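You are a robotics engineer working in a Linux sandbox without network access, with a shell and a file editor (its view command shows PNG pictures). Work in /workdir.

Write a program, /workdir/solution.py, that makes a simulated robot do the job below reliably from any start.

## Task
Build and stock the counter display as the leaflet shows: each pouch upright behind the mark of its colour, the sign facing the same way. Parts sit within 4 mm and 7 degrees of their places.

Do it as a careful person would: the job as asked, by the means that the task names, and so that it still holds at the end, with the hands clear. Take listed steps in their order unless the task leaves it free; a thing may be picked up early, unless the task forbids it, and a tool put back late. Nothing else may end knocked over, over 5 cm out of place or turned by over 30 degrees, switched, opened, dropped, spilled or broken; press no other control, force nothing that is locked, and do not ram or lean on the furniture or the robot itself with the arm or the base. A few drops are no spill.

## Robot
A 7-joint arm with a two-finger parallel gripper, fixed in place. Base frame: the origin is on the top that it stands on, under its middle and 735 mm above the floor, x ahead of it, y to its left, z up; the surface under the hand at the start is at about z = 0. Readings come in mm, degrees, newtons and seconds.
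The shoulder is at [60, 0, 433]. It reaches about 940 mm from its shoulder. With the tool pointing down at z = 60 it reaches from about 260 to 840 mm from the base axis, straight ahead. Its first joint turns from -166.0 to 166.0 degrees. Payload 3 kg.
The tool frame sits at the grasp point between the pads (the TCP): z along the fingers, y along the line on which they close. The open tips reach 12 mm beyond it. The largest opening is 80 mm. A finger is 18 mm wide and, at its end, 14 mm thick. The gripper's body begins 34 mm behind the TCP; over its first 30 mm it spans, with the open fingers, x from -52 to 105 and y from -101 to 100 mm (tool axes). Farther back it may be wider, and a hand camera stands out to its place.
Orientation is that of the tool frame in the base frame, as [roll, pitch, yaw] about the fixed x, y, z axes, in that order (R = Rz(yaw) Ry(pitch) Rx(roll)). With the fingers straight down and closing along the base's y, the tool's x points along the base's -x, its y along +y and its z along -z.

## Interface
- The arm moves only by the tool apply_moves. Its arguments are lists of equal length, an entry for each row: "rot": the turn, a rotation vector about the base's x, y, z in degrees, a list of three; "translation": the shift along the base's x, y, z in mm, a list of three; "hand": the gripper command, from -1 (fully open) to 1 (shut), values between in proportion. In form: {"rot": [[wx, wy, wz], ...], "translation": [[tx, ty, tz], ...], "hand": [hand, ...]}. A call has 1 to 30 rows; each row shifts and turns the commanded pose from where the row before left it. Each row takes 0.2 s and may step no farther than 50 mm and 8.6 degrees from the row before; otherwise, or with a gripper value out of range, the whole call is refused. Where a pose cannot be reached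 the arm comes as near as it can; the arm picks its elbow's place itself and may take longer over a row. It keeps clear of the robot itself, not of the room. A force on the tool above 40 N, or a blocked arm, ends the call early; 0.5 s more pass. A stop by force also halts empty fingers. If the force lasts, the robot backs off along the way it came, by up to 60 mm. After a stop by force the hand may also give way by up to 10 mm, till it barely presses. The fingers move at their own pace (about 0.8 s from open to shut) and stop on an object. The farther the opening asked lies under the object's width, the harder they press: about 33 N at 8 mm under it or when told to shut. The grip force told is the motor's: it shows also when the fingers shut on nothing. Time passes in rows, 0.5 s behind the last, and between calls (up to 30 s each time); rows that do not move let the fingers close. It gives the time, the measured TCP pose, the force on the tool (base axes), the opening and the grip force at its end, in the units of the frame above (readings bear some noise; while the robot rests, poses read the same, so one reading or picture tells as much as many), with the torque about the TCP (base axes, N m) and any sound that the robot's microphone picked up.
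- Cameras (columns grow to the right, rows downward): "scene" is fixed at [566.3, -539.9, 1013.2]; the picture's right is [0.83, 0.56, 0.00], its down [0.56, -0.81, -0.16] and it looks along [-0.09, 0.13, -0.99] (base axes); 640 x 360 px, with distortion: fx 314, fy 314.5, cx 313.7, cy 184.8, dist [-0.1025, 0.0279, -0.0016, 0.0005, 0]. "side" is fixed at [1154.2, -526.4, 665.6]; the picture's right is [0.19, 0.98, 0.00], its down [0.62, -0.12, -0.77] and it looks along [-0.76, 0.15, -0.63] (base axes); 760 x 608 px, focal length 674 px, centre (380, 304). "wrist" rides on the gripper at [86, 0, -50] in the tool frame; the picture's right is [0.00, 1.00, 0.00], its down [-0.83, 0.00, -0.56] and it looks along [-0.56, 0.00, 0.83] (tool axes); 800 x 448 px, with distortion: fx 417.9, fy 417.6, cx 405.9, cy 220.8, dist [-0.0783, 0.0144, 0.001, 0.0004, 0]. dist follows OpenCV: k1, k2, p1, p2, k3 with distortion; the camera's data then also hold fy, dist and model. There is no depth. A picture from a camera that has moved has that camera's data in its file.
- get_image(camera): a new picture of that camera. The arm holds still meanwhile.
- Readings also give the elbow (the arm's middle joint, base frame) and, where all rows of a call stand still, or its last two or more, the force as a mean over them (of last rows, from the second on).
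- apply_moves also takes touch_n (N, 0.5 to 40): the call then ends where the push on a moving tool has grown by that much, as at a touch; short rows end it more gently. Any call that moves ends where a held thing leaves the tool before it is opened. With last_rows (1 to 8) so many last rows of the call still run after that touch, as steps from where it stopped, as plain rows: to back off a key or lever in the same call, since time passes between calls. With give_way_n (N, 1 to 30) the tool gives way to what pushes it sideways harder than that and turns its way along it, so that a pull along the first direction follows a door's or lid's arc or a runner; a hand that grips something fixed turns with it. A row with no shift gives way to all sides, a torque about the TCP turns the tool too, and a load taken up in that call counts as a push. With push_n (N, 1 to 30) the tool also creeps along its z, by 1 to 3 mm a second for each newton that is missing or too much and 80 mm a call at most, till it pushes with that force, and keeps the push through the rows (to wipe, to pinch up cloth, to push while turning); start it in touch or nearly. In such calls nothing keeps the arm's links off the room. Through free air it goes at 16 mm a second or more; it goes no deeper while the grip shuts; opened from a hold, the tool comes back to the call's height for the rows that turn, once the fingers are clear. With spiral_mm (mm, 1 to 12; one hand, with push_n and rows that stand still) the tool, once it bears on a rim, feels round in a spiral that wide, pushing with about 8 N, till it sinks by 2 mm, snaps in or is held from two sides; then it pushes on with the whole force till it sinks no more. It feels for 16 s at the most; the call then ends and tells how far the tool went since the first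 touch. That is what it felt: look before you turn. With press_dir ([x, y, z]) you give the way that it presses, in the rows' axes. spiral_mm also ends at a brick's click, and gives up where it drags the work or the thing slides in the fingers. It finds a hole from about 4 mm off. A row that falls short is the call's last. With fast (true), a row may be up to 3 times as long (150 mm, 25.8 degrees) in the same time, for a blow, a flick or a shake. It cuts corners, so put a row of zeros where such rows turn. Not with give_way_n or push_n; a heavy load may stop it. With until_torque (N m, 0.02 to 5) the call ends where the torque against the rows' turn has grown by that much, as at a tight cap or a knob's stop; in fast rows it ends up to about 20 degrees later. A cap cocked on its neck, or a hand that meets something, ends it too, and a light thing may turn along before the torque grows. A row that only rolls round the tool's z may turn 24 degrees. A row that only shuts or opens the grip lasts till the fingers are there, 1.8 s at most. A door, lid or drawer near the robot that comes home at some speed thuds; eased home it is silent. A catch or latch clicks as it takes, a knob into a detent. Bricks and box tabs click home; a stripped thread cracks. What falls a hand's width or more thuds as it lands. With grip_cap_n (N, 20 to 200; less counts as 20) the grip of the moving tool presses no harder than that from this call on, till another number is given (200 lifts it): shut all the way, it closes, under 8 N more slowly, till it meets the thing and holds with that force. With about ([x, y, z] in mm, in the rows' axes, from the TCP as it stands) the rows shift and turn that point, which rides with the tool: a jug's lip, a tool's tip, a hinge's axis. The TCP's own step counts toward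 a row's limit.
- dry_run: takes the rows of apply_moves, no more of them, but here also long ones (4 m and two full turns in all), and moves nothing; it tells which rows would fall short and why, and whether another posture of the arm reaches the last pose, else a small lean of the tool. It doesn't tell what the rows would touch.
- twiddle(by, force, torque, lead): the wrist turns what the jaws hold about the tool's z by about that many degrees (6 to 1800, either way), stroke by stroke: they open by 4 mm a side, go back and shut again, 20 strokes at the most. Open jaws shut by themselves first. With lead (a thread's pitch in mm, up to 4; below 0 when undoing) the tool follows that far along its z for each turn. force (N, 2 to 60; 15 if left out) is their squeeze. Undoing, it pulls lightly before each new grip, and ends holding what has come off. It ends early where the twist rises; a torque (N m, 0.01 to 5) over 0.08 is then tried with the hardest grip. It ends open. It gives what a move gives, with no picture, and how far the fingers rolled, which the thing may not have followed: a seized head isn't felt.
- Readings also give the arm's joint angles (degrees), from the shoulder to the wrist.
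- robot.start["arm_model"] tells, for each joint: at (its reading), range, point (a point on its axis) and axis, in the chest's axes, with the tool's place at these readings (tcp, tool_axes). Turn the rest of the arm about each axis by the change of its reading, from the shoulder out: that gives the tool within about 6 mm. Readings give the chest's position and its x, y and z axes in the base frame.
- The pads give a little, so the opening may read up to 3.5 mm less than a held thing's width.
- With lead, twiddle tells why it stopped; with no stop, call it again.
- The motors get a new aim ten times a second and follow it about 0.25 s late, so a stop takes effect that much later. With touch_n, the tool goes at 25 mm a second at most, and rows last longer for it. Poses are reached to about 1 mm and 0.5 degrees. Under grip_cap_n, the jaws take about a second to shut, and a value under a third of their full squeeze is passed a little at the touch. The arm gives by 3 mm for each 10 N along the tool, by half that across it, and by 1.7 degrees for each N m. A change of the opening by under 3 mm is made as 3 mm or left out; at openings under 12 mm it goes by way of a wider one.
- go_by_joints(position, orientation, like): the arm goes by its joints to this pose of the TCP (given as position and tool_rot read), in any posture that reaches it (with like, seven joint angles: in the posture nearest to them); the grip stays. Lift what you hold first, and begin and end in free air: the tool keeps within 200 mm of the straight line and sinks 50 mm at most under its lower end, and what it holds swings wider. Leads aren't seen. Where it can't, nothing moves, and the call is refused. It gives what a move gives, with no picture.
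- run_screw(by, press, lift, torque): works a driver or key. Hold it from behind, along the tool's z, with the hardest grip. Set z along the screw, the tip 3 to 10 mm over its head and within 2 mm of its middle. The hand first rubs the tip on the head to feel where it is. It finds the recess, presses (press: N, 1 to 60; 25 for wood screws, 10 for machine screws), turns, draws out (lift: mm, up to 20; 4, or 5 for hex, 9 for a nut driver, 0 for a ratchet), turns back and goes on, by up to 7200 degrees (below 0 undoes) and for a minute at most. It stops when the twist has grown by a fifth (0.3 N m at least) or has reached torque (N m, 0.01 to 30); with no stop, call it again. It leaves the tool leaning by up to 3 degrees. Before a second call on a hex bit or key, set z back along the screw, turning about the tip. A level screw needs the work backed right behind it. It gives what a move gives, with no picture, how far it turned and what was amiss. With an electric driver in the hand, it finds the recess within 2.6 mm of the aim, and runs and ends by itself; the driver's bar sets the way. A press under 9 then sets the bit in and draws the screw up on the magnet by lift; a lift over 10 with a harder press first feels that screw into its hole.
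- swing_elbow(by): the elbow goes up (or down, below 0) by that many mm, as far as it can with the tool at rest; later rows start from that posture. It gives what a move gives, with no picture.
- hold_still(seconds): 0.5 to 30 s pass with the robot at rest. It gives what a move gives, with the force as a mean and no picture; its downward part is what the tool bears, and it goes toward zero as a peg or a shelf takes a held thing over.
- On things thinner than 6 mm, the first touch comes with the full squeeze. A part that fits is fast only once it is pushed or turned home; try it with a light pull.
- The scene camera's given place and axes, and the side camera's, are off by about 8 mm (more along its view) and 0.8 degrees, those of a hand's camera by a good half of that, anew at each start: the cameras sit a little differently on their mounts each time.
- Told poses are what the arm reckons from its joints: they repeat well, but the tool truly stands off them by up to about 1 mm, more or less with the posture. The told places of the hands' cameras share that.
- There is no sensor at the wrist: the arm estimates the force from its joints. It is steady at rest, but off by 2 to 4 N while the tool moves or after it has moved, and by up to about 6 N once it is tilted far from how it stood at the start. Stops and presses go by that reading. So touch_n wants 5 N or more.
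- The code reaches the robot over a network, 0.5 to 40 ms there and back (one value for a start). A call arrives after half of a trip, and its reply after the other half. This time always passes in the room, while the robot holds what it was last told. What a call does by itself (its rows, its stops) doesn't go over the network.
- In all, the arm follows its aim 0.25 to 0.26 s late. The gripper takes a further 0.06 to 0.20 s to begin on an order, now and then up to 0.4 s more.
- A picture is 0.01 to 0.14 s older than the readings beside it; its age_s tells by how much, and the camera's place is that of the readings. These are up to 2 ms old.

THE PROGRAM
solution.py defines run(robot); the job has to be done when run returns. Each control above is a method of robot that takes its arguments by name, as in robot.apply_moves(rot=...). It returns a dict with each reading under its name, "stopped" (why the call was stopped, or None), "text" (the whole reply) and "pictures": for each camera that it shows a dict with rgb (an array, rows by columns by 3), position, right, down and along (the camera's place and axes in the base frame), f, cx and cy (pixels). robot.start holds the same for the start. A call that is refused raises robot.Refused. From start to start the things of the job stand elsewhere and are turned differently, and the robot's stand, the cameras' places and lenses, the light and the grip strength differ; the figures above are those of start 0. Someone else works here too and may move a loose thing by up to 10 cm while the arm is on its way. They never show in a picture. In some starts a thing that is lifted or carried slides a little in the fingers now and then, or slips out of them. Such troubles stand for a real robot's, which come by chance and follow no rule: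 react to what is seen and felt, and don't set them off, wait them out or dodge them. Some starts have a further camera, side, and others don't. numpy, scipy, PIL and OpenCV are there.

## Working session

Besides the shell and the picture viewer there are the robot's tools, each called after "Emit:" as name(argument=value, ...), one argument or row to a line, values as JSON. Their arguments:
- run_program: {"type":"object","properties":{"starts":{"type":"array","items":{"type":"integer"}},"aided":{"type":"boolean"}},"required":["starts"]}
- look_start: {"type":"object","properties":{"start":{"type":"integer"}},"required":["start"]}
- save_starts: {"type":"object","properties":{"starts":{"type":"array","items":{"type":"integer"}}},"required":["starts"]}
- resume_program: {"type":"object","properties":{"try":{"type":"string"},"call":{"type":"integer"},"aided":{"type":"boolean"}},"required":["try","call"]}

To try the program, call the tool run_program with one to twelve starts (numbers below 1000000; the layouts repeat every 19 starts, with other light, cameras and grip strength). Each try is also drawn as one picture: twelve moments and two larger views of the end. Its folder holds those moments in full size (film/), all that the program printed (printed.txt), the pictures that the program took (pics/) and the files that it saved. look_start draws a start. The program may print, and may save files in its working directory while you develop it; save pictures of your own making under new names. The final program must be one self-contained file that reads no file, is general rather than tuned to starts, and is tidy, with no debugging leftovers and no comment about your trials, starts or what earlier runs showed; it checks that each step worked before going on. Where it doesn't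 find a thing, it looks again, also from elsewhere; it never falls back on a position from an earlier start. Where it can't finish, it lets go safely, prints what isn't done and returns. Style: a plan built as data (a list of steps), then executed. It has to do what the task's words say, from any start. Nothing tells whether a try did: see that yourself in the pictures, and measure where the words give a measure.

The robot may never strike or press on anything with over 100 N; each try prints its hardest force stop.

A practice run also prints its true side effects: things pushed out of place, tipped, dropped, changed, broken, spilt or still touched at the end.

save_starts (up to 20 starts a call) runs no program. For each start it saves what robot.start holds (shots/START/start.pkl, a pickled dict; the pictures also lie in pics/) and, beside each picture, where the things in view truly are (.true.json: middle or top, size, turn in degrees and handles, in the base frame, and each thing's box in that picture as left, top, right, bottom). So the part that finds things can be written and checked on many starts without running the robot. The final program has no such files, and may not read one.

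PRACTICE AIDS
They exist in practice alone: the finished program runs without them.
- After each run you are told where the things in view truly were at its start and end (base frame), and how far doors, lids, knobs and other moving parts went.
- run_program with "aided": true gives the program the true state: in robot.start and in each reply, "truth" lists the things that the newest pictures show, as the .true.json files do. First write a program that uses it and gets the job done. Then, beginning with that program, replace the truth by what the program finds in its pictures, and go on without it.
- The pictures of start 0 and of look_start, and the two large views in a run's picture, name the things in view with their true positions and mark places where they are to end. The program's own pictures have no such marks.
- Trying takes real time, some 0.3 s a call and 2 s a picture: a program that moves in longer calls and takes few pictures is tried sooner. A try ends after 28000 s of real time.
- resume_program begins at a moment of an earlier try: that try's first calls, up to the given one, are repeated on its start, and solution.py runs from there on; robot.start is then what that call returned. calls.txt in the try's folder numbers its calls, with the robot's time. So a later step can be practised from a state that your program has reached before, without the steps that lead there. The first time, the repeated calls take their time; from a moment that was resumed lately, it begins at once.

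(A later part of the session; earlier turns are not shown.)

```bash
cd /workdir; F='fit fit \[.\(base\|side\|rail\|step\)\|lead\|spot_display'; grep -n -B8 "Setback" runs/016_start17/log.txt | grep -v "$F" | cut -c1-200 | head -42; grep -n -B6 "EVENT.*v83" runs/016_start17/log.txt | head -8| cut -c1-165; echo; grep -n -B5 "Setback" runs/016_start18/log.txt | grep -v "$F" | cut -c1-200 | head -40
```

```text
195-[451] t=744.2 release
196-[453] t=746.4 inspect
198-    fit judge ['pouch'] v[87, 88] d=[ 0.59  0.16  0.6  -0.75  0.28 -0.1 ] s=0.52 n=67 ends=0.44
199-[463] t=759.8 select back right pouch
200-    grasp [-6.    0.   94.14] z [ 0.14  0.   -0.99] x [-0.99  0.   -0.14] lean -5 cost 6.3 at [312.61 -39.36   5.83] seat [59.1  9.  64. ] cpu 4.3
201-[463] t=759.8 take
202-    fit fit ['pouch'] v[89, 90] d=[-0.33  4.28 -0.18 -0.1   0.06 -0.29] s=0.68 n=82 ends=0.66
203:Setback: a pose is out of reach
--
282-[662] t=1107.2 select front right pouch
283-    grasp [ 0.  0. 93.] z [ 0.  0. -1.] x [-1.  0. -0.] lean 0 cost 2.8 at [ 360.8  -138.6     5.78] seat [ 59.1 -25.   31. ] cpu 3.7
284-[662] t=1107.2 take
285-    fit fit ['pouch'] v[128, 129] d=[-0.18  5.58 -0.44 -0.11 -0.06  0.46] s=0.65 n=69 ends=0.48
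286-    fit fit ['pouch'] v[130] d=[-0.12  0.67 -0.26 -0.01  0.01  0.43] s=0.43 n=72 ends=0.21
287-    held chilli pouch v131 off [ 1.65 -0.22  0.8 ] tilt 0 o=1.1
288-[684] t=1145.8 seat front right pouch
289-  [686] go_by_joints t=1151.8 p=[419.4, -204.5, 397.8] F=[-1.4, -0.6, -0.4] o=0.0 j=[-30, -21, 0, 146, 0, 55, -68] stop=the held thing left the tool; the commanded pose is now the  []
290:Setback: a swing was stopped: the held thing left the tool; the commanded pose is now the measured one
--
320-[769] t=1365.2 spot_parts
321-    fit fit ['pouch'] v[159, 160, 161] d=[-0.02  0.05  0.47 -0.08 -0.01 -0.02] s=0.38 n=102 ends=0.28
322-    missing {} cpu 8.0
323-    missing {} cpu 83.1
324-[769] t=1365.2 select front right pouch
325-    grasp [12.    0.   97.64] z [-0.14  0.   -0.99] x [ 0.99 -0.   -0.14] lean 5 cost 4.9 at [ 408.91 -264.36    6.47] seat [ 59.1 -25.   29. ] cpu 2.7
326-[769] t=1365.2 take
327-    fit fit ['pouch'] v[162, 163] d=[-0.01  2.8  -0.02 -0.07 -0.    0.19] s=0.20 n=69 ends=0.00
328:Setback: the pouch is not where it was
--
354-    fit fit ['pouch'] v[186, 187, 188] d=[-0.04 -0.01 -0.   -0.   -0.01  0.06] s=0.30 n=48 ends=0.29
355-    missing {'pouch': 1} cpu 7.3
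357-[860] t=1591.9 spot_parts
358-    fit fit ['pouch'] v[190, 191, 192] d=[-0.2   0.34  0.13 -0.01  0.04 -0.29] s=0.29 n=104 ends=0.30
359-    missing {'pouch': 1} cpu 8.0
360-    missing {'pouch': 1} cpu 70.5
361-[860] t=1591.9 select front right pouch
362:Setback: no pouch is to be found
177-[416] t=680.9 select back middle pouch
178-    grasp [12.    0.   94.14] z [-0.14  0.   -0.99] x [-0.99  0.    0.14] lean -5 cost 6.4 at [ 288.74 -116.52    6.04] seat [ 0.  9. 64.] cpu 4.4
179-[416] t=680.9 take
180-    fit fit ['pouch'] v[80, 81] d=[-0.29  0.09 -0.2  -0.01 -0.03 -0.35] s=0.60 n=82 ends=0.40
181-    fit fit ['pouch'] v[82] d=[-0.03 -0.04 -0.01 -0.01 -0.05  0.6 ] s=0.57 n=72 ends=0.76
182-    held cheese pouch v83 off [ 1.78 -0.05  0.47] tilt 5 o=1.1
183:EVENT     moved v83 call 437 chilli pouch [361.0, -138.0, 52.0] yaw 73.0 tilt 0 from [367.0, -139.0, 52.0] yaw 73.0
184:EVENT     moved v83 call 437 lime pouch [386.0, -61.0, 52.0] yaw 72.0 tilt 0 from [390.0, -62.0, 52.0] yaw 73.0

71-[156] t=257.2 release
72-[158] t=260.1 inspect
74-    fit judge ['side'] v[33, 34] d=[ 0.07  0.36  0.74  0.08  0.08 -0.28] s=0.91 n=335 ends=0.94
75-[168] t=273.3 select step block
76:Setback: no step block can be taken
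--
99-    missing {} cpu 12.3
100-    missing {} cpu 37.5
101-[201] t=350.0 select step block
102:Setback: no step block can be taken
--
240-    held cheese pouch v102 off [0.   0.34 0.05] tilt 0 o=1.1
241-[507] t=920.9 seat back middle pouch
242-    held cheese pouch v103 off [-0.33  0.47  0.12] tilt 0 o=1.1
244-  [514] apply_moves t=933.0 p=[365.9, -347.6, 250.9] F=[0.5, -1.3, -0.1] o=1.1 j=[-50, 10, -4, 134, 23, 52, -143] stop=stopped in row 3: the force on the tool changed by as much a []
245:Setback: a move was stopped: stopped in row 3: the force on the tool changed by as much as was asked; the commanded pose now lies on the row's line, as far along as the tool got
--
262-    fit fit ['pouch'] v[107, 108, 109] d=[-0.02  0.06 -0.56 -0.12 -0.02 -0.05] s=0.56 n=93 ends=0.51
263-    fit fit ['pouch'] v[107, 108, 109] d=[ 0.01  0.06 -0.54 -0.09  0.   -0.04] s=0.49 n=92 ends=0.47
264-    missing {'sign': 1} cpu 17.0
266-  [544] go_by_joints t=995.0 p=[465.8, -324.8, 412.9] F=[-1.0, -1.3, -1.1] o=0.0 j=[-34, 0, -5, 119, 2, 68, 10] stop=the held thing left the tool; the commanded pose is now the  []
267:Setback: a swing was stopped: the held thing left the tool; the commanded pose is now the measured one
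--
359-[775] t=1447.2 inspect
360-EVENT     moved v166 call 780 lime pouch [388.0, -399.0, 70.0] yaw -107.0 tilt 0 from [356.0, -392.0, 110.0] yaw -107.0
362-    fit judge ['pouch'] v[166, 167] d=[-2.21  1.21 -0.41  0.86 -0.27 -0.77] s=0.89 n=48 ends=0.59
363-[785] t=1466.5 select front middle pouch
364:Setback: no pouch is to be found
--
383-[816] t=1529.1 take
384-EVENT     moved v178 call 825 counter display leaflet [511.0, -41.0, 133.0] yaw -4.0 tilt 0 from [510.0, -56.0, 133.0] yaw -4.0
385-    fit fit ['pouch'] v[177, 178] d=[ 4.06 -2.69  0.21  0.08  0.14  0.45] s=0.34 n=70 ends=0.30
386-EVENT     moved v179 call 830 counter display leaflet [514.0, -21.0, 133.0] yaw -2.0 tilt 0 from [511.0, -41.0, 133.0] yaw -4.0
387-    fit fit ['pouch'] v[179] d=[ 0.02 -1.01 -0.    0.02  0.02  0.3 ] s=0.11 n=72 ends=0.05
388:Setback: the pouch is not where it was
--
418-[911] t=1762.6 spot_parts
419-    missing {'pouch': 1} cpu 7.3
420-    missing {'pouch': 1} cpu 75.3
421-[911] t=1762.6 select front middle pouch
```

```bash
cd /workdir; wc -l src/*.py; cat src/00_head.py src/10_geometry.py src/20_vision.py
```

```text
   25 src/00_head.py
  194 src/10_geometry.py
  235 src/20_vision.py
   99 src/25_kinds.py
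  185 src/30_arm.py
  182 src/40_planner.py
   89 src/50_finding.py
  454 src/60_job.py
 1463 total
"""Builds and stocks the counter display.  Lengths are in mm, angles in degrees, forces in N."""
import math
from dataclasses import dataclass, replace
from functools import cached_property, lru_cache
from itertools import permutations, product

import cv2
import numpy as np
from numpy.linalg import inv
from scipy.optimize import least_squares
from scipy.spatial import ConvexHull, cKDTree
from scipy.spatial.transform import Rotation

SIDE_X = 95.2
MARK_X = (-59.1, 0.0, 59.1)
EDGE_NOISE = 0.5
PITCHES = (0, -8, 8, -15, 15, -22, 22, -29, 29, -36, 36, -43, 43)
AJAR = 13.0         # the opening with which the fingers go round a part
TOUCH = 7.0
CRUISE = 300.0      # nothing on the counter, the leaflet included, is this tall
COLOURS = {         # hue, its tolerance, and the purity from which a colour counts
    'red': (2, 14, 0.48), 'yellow': (45, 13, 0.57), 'green': (122, 40, 0.3),
    'pink': (335, 19, 0.35), 'blue': (217, 28, 0.38), 'card': (33, 13, 0.36),
}
FLAVOURS = ('green', 'yellow', 'red')


# ---------------------------------------------------------------- geometry

def unit(vector):
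    return np.asarray(vector, float) / np.linalg.norm(vector)


def wrap(angle):
    return (angle + 180) % 360 - 180


def pose(turn, place):
    result = np.eye(4)
    result[:3, :3], result[:3, 3] = turn, place
    return result


def shift(x=0.0, y=0.0, z=0.0):
    return pose(np.eye(3), (x, y, z))


def spin(x=0.0, y=0.0, z=0.0):
    """A turn by a rotation vector in degrees."""
    return pose(Rotation.from_rotvec((x, y, z), degrees=True).as_matrix(), 0)


def nudge(change):
    """The pose for a shift and a rotation vector, or the poses for rows of them."""
    change = np.asarray(change, float)
    result = np.tile(np.eye(4), change.shape[:-1] + (1, 1))
    result[..., :3, :3] = Rotation.from_rotvec(change[..., 3:], degrees=True).as_matrix()
    result[..., :3, 3] = change[..., :3]
    return result


def difference(origin, other):
    """The shift and the turn that lead from one pose to another, in the first one's axes."""
    step = inv(origin) @ other
    return np.r_[step[:3, 3], Rotation.from_matrix(step[:3, :3]).as_rotvec(degrees=True)]


def apply(transform, points):
    offset = transform[:3, 3] if transform.ndim == 2 else transform[:, None, :3, 3]
    return np.asarray(points, float) @ transform[..., :3, :3].swapaxes(-1, -2) + offset


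def yaw_of(transform):
    return np.degrees(np.arctan2(transform[1, 0], transform[0, 0]))


def levelled(place, height):
    return shift(*place[:2, 3], height) @ spin(z=yaw_of(place))


def hand_turn(heading, pitch=0.0):
    """Fingers down and the hand camera looking toward heading; pitch swings the fingertips that way."""
    return spin(z=heading) @ spin(y=180 - pitch)


def box(x, y, z):
    return np.array(list(product(x, y, z)), float)


def outline(corners):
    return [(corner, corners[(i + 1) % len(corners)]) for i, corner in enumerate(corners)]


class Shape:
    """Convex solids (for hiding and clearance) and the edges that show in pictures.

    The edges of a labelled shape run counterclockwise round patches of vivid colour.
    """

    def __init__(self, solids, edges=(), labelled=False):
        self.labelled = labelled
        hulls = [ConvexHull(corners) for corners in solids]
        faces = [np.unique(hull.equations.round(6), axis=0) for hull in hulls]
        self.faces = np.array([np.resize(face, (max(map(len, faces)), 4)) for face in faces])
        self.corners = np.vstack(solids)
        self.middle = (self.corners.min(0) + self.corners.max(0)) / 2
        self.half = self.corners.max(0) - self.middle
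        self.radius = np.linalg.norm(self.corners - self.middle, axis=1).max()
        skin = []
        for hull in hulls:
            for a, b, c in hull.points[hull.simplices]:
                count = int(max(np.linalg.norm(b - a), np.linalg.norm(c - a)) / 3) + 1
                u, v = np.array([(i, j) for i in range(count + 1) for j in range(count + 1 - i)]).T / count
                skin.append(a + np.outer(u, b - a) + np.outer(v, c - a))
        skin = np.vstack([self.corners] + skin)
        self.skin = skin[np.unique((skin / 5).round(), axis=0, return_index=True)[1]]
        samples = []
        for number, (a, b) in enumerate(np.array(edges, float)):
            length = np.linalg.norm(b - a)
            count = max(2, int(length / 3.5))
            for share in (np.arange(count) + 1) / (count + 1):
                samples.append((*(a + share * (b - a)), *(b - a) / length, number))
        samples = np.array(samples).reshape(-1, 7)
        self.points, self.tangents, self.edge_numbers = samples[:, :3], samples[:, 3:6], samples[:, 6]

    def distance(self, points):
        """A lower bound of each point's distance from the shape, below 0 inside."""
        return (points @ self.faces[..., :3].transpose(0, 2, 1) + self.faces[:, None, :, 3]).max(2).min(0)

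    def entry(self, eye, points, grown=0.0):
        """At what share of its length each line from the eye to a point enters the shape; inf if it doesn't."""
        near = (self.faces[..., :3] @ eye + self.faces[..., 3] - grown)[:, None]
        far = points @ self.faces[..., :3].transpose(0, 2, 1) + self.faces[:, None, :, 3] - grown
        with np.errstate(divide='ignore', invalid='ignore'):
            crossing = near / (near - far)
        enters = np.where(near > 0, np.where(far > 0, 2, crossing), 0).max(2)
        leaves = np.where((far > 0) & (near <= 0), crossing, 1).min(2)
        return np.where(enters < leaves, enters, np.inf).min(0)


def extrusion(profile, thickness, axis):
    """An upright profile, drawn out along x (axis 0) or y (axis 1)."""
    def corner(u, z, side):
        return (side * thickness / 2, u, z) if axis == 0 else (u, side * thickness / 2, z)

    sides = outline(profile)
    cuts = sorted({u for u, _ in profile})
    solids = []
    for left, right in zip(cuts, cuts[1:]):
        spans = [sorted(side) for side in sides if min(side)[0] <= left and max(side)[0] >= right]
        solids.append([corner(u, np.interp(u, *zip(*span)), side)
                       for span in spans for u in (left, right) for side in (-1, 1)])
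    edges = [(corner(*a, side), corner(*b, side)) for a, b in sides for side in (-1, 1) if math.dist(a, b) > 3]
    edges += [(corner(*a, -1), corner(*a, 1)) for a in profile]
    return Shape(solids, edges)


def side_shape():
    def notch(y, top):
        return [(y - 5.5, top), (y - 3.45, top - 2), (y - 3.45, top - 18),
                (y + 3.45, top - 18), (y + 3.45, top - 2), (y + 5.5, top)]

    notches = notch(-40, 56) + notch(-8, 96) + notch(24, 131.2) + notch(40, 168)
    return extrusion([(-53, 0), (-53, 52.5), (-50, 56)] + notches + [(50, 168), (53, 165), (53, 0)], 6, 0)


def board_shape(height):
    """A rail or the sign: a board with two notches in its lower edge."""
    half = [(89.3, 0), (91.3, 2), (91.3, 18), (99.5, 18), (99.5, 2), (101.5, 0),
            (110, 0), (110, height - 3), (107, height)]
    return extrusion(half + [(-x, z) for x, z in half[::-1]], 6, 1)


def step_shape():
    return extrusion([(-18.8, 0), (-18.8, 48), (13.2, 48), (13.2, 61.8), (18.8, 61.8), (18.8, 0)], 180.6, 0)


def pouch_shape():
    """The film is clear, so only the two labels give edges."""
    body = box((-27.5, 27.5), (-10.5, 10.5), (0, 56))
    roof = np.vstack([box((-27.5, 27.5), (-10.5, 10.5), (56,)), box((-27.5, 27.5), (-0.4, 0.4), (80,))])
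    fin = box((-27.5, 27.5), (-0.4, 0.4), (80, 92))
    end = [(22.3, 1, 81.3), (22.3, 4.9, 71.4), (22.3, 9.9, 61.5)]
    label = [(-22.3, 1, 81.3)] + end + [(-x, y, z) for x, y, z in end[:0:-1]]
    return Shape([body, roof, fin], outline(label) + outline(apply(spin(z=180), label)), labelled=True)


def base_shape():
    inner, outer, end, front, back, top = SIDE_X - 3.4, SIDE_X + 3.4, 53.5, -11.9, 27.9, 24
    solids = [box((-inner, inner), (-66, front), (0, top)), box((-inner, inner), (back, 66), (0, top)),
              box((-inner, inner), (front - 1, back + 1), (0, 16))]
    edges = outline([(-118, -66, top), (118, -66, top), (118, 66, top), (-118, 66, top)])
    edges += [((-inner, y, z), (inner, y, z)) for y in (front, back) for z in (16, top)]
    for s in (-1, 1):
        solids += [box((s * outer, s * 118), (-66, 66), (0, top))]
        solids += [box((s * (inner - 1), s * (outer + 1)), (y * end, y * 66), (0, top)) for y in (-1, 1)]
        slot = [(inner, front), (inner, -end), (outer, -end), (outer, end), (inner, end), (inner, back)]
        edges += outline([(s * x, y, top) for x, y in slot])[:-1]
    for x in MARK_X:
        edges += outline([(x - 26, -63.6, 24.6), (x + 26, -63.6, 24.6), (x + 26, -46.6, 24.6), (x - 26, -46.6, 24.6)])
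    return Shape(solids, edges)


@lru_cache(maxsize=None)
def finger_shape(opening):
    solids = []
    for s in (-1, 1):
        y = s * opening / 2
        solids += [box((-9, 9), (y, y + s * 14), (-8, 12)),
                   np.vstack([box((-9, 9), (y, y + s * 15), (-6,)), box((-11, 11), (y, y + s * 27), (-24, -34))])]
    return Shape(solids)


def palm_shape():
    """The hand without its fingers: body, counter block, wrist, camera and the camera's stalk."""
    camera = apply(shift(86, 0, -50) @ spin(y=-34), box((-17, 17), (-17, 17), (-32, 0)))
    stalk = np.vstack([box((22,), (-7, 7), (-103, -87)), box((92,), (-7, 7), (-81, -65))])
    return Shape([box((-24, 24), (-101, 100), (-110, -34)), box((-52, -22), (-20, 20), (-95, -34)),
                  box((-50, 50), (-101, 50), (-260, -100)), camera, stalk])


# ---------------------------------------------------------------- pictures and edge fitting

def sample(image, pixels):
    return cv2.remap(image, pixels.astype(np.float32), None, cv2.INTER_CUBIC, borderMode=cv2.BORDER_REPLICATE)


class View:
    """One picture with its camera.  eye is the camera's pose: x right, y down, z along the view."""

    def __init__(self, picture):
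        self.rgb = np.asarray(picture['rgb'])
        self.smooth = cv2.GaussianBlur(self.rgb.astype(np.float32), (0, 0), 0.6)
        axes = Rotation.from_matrix(np.array([picture[key] for key in ('right', 'down', 'along')]).T).as_matrix()
        self.told = pose(axes, picture['position'])
        self.eye = self.told
        self.focal = np.array([picture['f'], picture.get('fy', picture['f'])])
        self.centre = np.array([picture['cx'], picture['cy']])
        self.lens = picture.get('dist', [0] * 5)
        self.size = np.array(self.rgb.shape[1::-1])
        self.tool = None
        self.opening = None
        self.carried = []

    @cached_property
    def vividness(self):
        """How pure the colour is, with thin lettering filled in."""
        purity = 1 - (self.smooth.min(2) + 8) / (self.smooth.max(2) + 8)
        return cv2.morphologyEx(purity, cv2.MORPH_CLOSE, cv2.getStructuringElement(cv2.MORPH_ELLIPSE, (7, 7)))

    def likeness(self, colour):
        hue, width, purity = COLOURS[colour]
        hues = cv2.cvtColor(self.smooth, cv2.COLOR_RGB2HSV)[..., 0]
        return np.exp(-(wrap(hues - hue) / width) ** 4) * np.clip(0.5 + (self.vividness - purity) / 0.16, 0, 1)

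    def project(self, points, eye=None):
        """Pixels of the points; those behind or far beside the camera land outside the picture."""
        local = apply(inv(self.eye if eye is None else eye), points)
        depth = np.maximum(local[..., 2], 1e-3)
        x, y = np.clip(local[..., 0] / depth, -1.6, 1.6), np.clip(local[..., 1] / depth, -1.6, 1.6)
        k1, k2, p1, p2, k3 = self.lens
        r2 = x * x + y * y
        gain = 1 + r2 * (k1 + r2 * (k2 + r2 * k3))
        bent = np.stack([x * gain + 2 * p1 * x * y + p2 * (r2 + 2 * x * x),
                         y * gain + 2 * p2 * x * y + p1 * (r2 + 2 * y * y)], -1)
        return bent * self.focal + self.centre

    def contains(self, pixels, margin=5):
        return ((pixels > margin) & (pixels < self.size - 1 - margin)).all(-1)

    def open_to(self, points, shape=None, others=()):
        """Which points are in the picture and hidden neither by the hand and its load nor by other things."""
        seen = self.contains(self.project(points))
        blockers = [(other.shape, other.pose, 0.8) for other in (*others, *self.carried)]
        if shape is not None:
            blockers.append((*shape, -0.1))
        if self.tool is not None:
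            blockers.append((finger_shape(round(self.opening)), self.tool, 2.0))
        for blocker, place, grown in blockers:
            back = inv(place)
            local, eye = apply(back, points), apply(back, self.eye[:3, 3])
            ray = local - eye
            share = np.clip(ray @ (blocker.middle - eye) / (ray * ray).sum(1), 0, 1)
            close = seen & (np.linalg.norm(eye + share[:, None] * ray - blocker.middle, axis=1) < blocker.radius + 3)
            if close.any():
                seen[close] = np.isinf(blocker.entry(eye, local[close], grown))
        return seen


class Probes:
    """Short scans across the edges that a thing should show in a view."""

    def __init__(self, view, shape, place, chosen, reach):
        self.view, self.reach = view, reach
        self.local = shape.points[chosen]
        points = apply(place, self.local)
        self.pixels = view.project(points)
        along = view.project(points + shape.tangents[chosen] @ place[:3, :3].T) - self.pixels
        along /= np.linalg.norm(along, axis=1, keepdims=True) + 1e-9
        self.normals = along[:, ::-1] * (-1, 1)
        self.weights = self.uncrowded(shape.edge_numbers[chosen])
        steps = np.arange(-reach - 1, reach + 1.1, 0.5)
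        line = self.pixels[:, None] + steps[:, None] * self.normals[:, None]
        image = view.vividness if shape.labelled else view.smooth
        scan = sum(sample(image, line + k * along[:, None]) for k in (-1.5, 0, 1.5)) / 3
        if shape.labelled:
            slope = 6 * (scan[:, :-2] - scan[:, 2:]).clip(0)
        else:
            scan /= 2 * np.sqrt(scan.mean((1, 2), keepdims=True).clip(0) + 20)
            slope = np.linalg.norm(scan[:, 2:] - scan[:, :-2], axis=2)
        before, self.slope, after = slope[:, :-2], slope[:, 1:-1], slope[:, 2:]
        floor = max(0.1, 2.2 * np.percentile(slope, 30))
        self.peaks = (self.slope > before) & (self.slope >= after) & (self.slope > floor)
        self.strength = np.where(self.peaks, self.slope / (self.slope + 3 * floor), 0)
        self.offsets = steps[2:-2] + 0.25 * (before - after) / np.minimum(before - 2 * self.slope + after, -1e-6)

    def uncrowded(self, edge_numbers):
        """Less weight where a parallel edge lies so close that the two blur into one."""
        weights = np.ones(len(self.pixels))
        a, b = cKDTree(self.pixels).query_pairs(9, output_type='ndarray').T
        across = np.abs(((self.pixels[a] - self.pixels[b]) * self.normals[a]).sum(1))
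        parallel = np.abs((self.normals[a] * self.normals[b]).sum(1)) > 0.95
        crowded = (edge_numbers[a] != edge_numbers[b]) & parallel & (across < 3.2)
        weights[a[crowded]] = weights[b[crowded]] = 0.15
        return weights

    def slopes(self, transforms):
        """How far each edge moves across itself under each of these changed poses (thing, eye)."""
        moved = [self.view.project(apply(place, self.local), eye) for place, eye in transforms]
        return ((np.array(moved) - self.pixels) * self.normals).sum(2).T

    def votes(self, offsets, blur):
        """The support for each column of trial offsets."""
        width = np.arange(-int(4 * blur) - 1, int(4 * blur) + 2)
        table = np.zeros_like(self.strength)
        padded = np.pad(self.strength, ((0, 0), (len(width) // 2,) * 2))
        for start, k in enumerate(width):
            np.maximum(table, padded[:, start:start + table.shape[1]] * np.exp(-(k / 2 / blur) ** 2 / 2), out=table)
        table[:, [0, -1]] = 0
        index = np.clip(np.rint(2 * (offsets + self.reach)), 0, table.shape[1] - 1).astype(int)
        return self.weights @ np.take_along_axis(table, index, 1)

    def nearest(self, blur):
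        """The offset of the likeliest edge in each scan, and its weight (0 where there is none)."""
        score = np.where(self.peaks, np.sqrt(self.slope) * np.exp(-(self.offsets / blur) ** 2 / 2), 0)
        rows, best = np.arange(len(score)), score.argmax(1)
        return self.offsets[rows, best], self.strength[rows, best] * self.weights

    def found(self):
        return (self.peaks & (np.abs(self.offsets) < 0.9)).any(1)


@dataclass
class Fit:
    pose: np.ndarray
    support: float = 0.0    # the share of the expected edges that are there
    count: float = 0.0      # how many edge points were expected
    ends: float = 0.0       # the same share for the edges that fix the place along the pivot's x

    def good(self, support=0.6, count=25):
        return self.support >= support and self.count >= count


def probe(views, shape, place, others, reach, shown=None):
    """Probes for each view, and which edge points they stand for."""
    if shown is None:
        shown = [view.open_to(apply(place, shape.points), (shape, place), others) for view in views]
    return [Probes(view, shape, place, chosen, reach) for view, chosen in zip(views, shown) if chosen.sum() > 3], shown


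def fit_edges(views, shape, place, doubt, others=(), pivot=None):
    """Moves a shape from a guessed pose till its edges lie on those in the views.

    doubt holds the guess's standard deviations: shifts along and turns about the axes of pivot,
    a pose in the shape's frame.
    """
    doubt = np.maximum(np.array(doubt, float), 1e-4)
    pivot = shift(*shape.middle) if pivot is None else pivot
    change, width = np.zeros(6), 1.0
    random = np.random.default_rng(0)

    def placed(step):
        return place @ pivot @ nudge(step) @ inv(pivot)

    def linear(probes):
        return probes.slopes([(placed(change + 0.01 * axis), None) for axis in np.eye(6)]) / 0.01

    for _ in range(4):
        scans, _ = probe(views, shape, placed(change), others, 1)
        if not scans:
            return Fit(place)
        slopes = [linear(scan) for scan in scans]
        sway = np.percentile(np.linalg.norm(np.vstack(slopes) * doubt * width, axis=1), 70)
        if sway < 1:
            break
        scans, _ = probe(views, shape, placed(change), others, int(min(3 * sway + 3, 70)))
        trials, scale = random.normal(size=(1500, 6)) * doubt * width, width
        for _ in range(3):
            trials[0] = 0 if scale == width else trials[0]
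            score = sum(scan.votes(slope @ trials.T, max(0.7, sway * scale / width / 5))
                        for scan, slope in zip(scans, slopes))
            score = score / (score.max() + 1e-9) - 0.004 * (((change + trials) / doubt) ** 2).sum(1)
            leaders = trials[np.argsort(-score)[:20]]
            scale *= 0.4
            trials = np.vstack([leaders, np.repeat(leaders, 30, 0) + random.normal(size=(600, 6)) * doubt * scale])
        change, width = change + leaders[0], width * 0.3
    shown = None
    for blur in (2.5, 2.0, 1.5, 1.2, 1.0, 1.0):
        scans, shown = probe(views, shape, placed(change), others, 5, shown)
        if not scans:
            return Fit(place)
        slopes = np.vstack([linear(scan) for scan in scans])
        offsets, weights = np.hstack([scan.nearest(blur) for scan in scans])
        step = np.zeros(6)
        for _ in range(4):
            trust = weights / (1 + ((offsets - slopes @ step) / (0.4 * blur)) ** 2) ** 2 / EDGE_NOISE ** 2
            normal = slopes.T * trust @ slopes + np.diag(doubt ** -2)
            step = np.linalg.solve(normal, slopes.T @ (trust * offsets) - change / doubt ** 2)
        change += step
    weights, found = np.hstack([(scan.weights, scan.found()) for scan in scans])
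    across = weights * (np.abs(slopes[:, 0]) > 0.3 * np.linalg.norm(slopes[:, :3], axis=1))
    return Fit(placed(change), weights @ found / weights.sum(), weights.sum(), across @ found / (across.sum() + 1))


def calibrate(views, shape, place, mount):
    """Fits the hand camera's offset on its mount and a level shape's pose to views from all round.

    Returns the offset, the pose, and the worst view's share of edges that are where they should be.
    """
    doubt = np.r_[6, 6, 12, 1, 1, 1, 20, 20, 0.7, 0.1, 0.1, 5, np.tile([0.3, 0.3, 0.3, 0.03, 0.03, 0.03], len(views))]
    sightings = []
    for view in views:
        view.eye = view.told @ mount
        own = fit_edges([view], shape, place, (6, 6, 6, 0.8, 0.8, 1.5))
        own = fit_edges([view], shape, own.pose, (1, 1, 2, 0.5, 0.5, 0.3))
        scans, _ = probe([view], shape, own.pose, (), 5)
        if not scans or not own.good():
            return mount, place, 0.0
        offsets, weights = scans[0].nearest(1.0)
        sightings.append((scans[0], offsets, weights / (1 + (offsets / 0.4) ** 2) ** 2))
    level = shift(*place[:2, 3]) @ spin(z=yaw_of(place))

    def misfits(values):
        return [scan.slopes([(level @ nudge(values[6:12]), scan.view.told @ nudge(values[:6]) @ nudge(wobble))])[:, 0]
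                - offsets for (scan, offsets, _), wobble in zip(sightings, values[12:].reshape(-1, 6))]

    def cost(values):
        edges = [misfit * np.sqrt(weights) / EDGE_NOISE for misfit, (_, _, weights) in zip(misfits(values), sightings)]
        return np.hstack(edges + [values / doubt])

    values = least_squares(cost, np.zeros(len(doubt)), x_scale=doubt, max_nfev=12).x
    wobble = np.abs(values[12:] / doubt[12:]).max()
    shares = [np.average(np.abs(misfit) < 1, weights=weights) for misfit, (_, _, weights) in zip(misfits(values), sightings)]
    return nudge(values[:6]), level @ nudge(values[6:12]), min(shares) if wobble < 6 else 0.0
```

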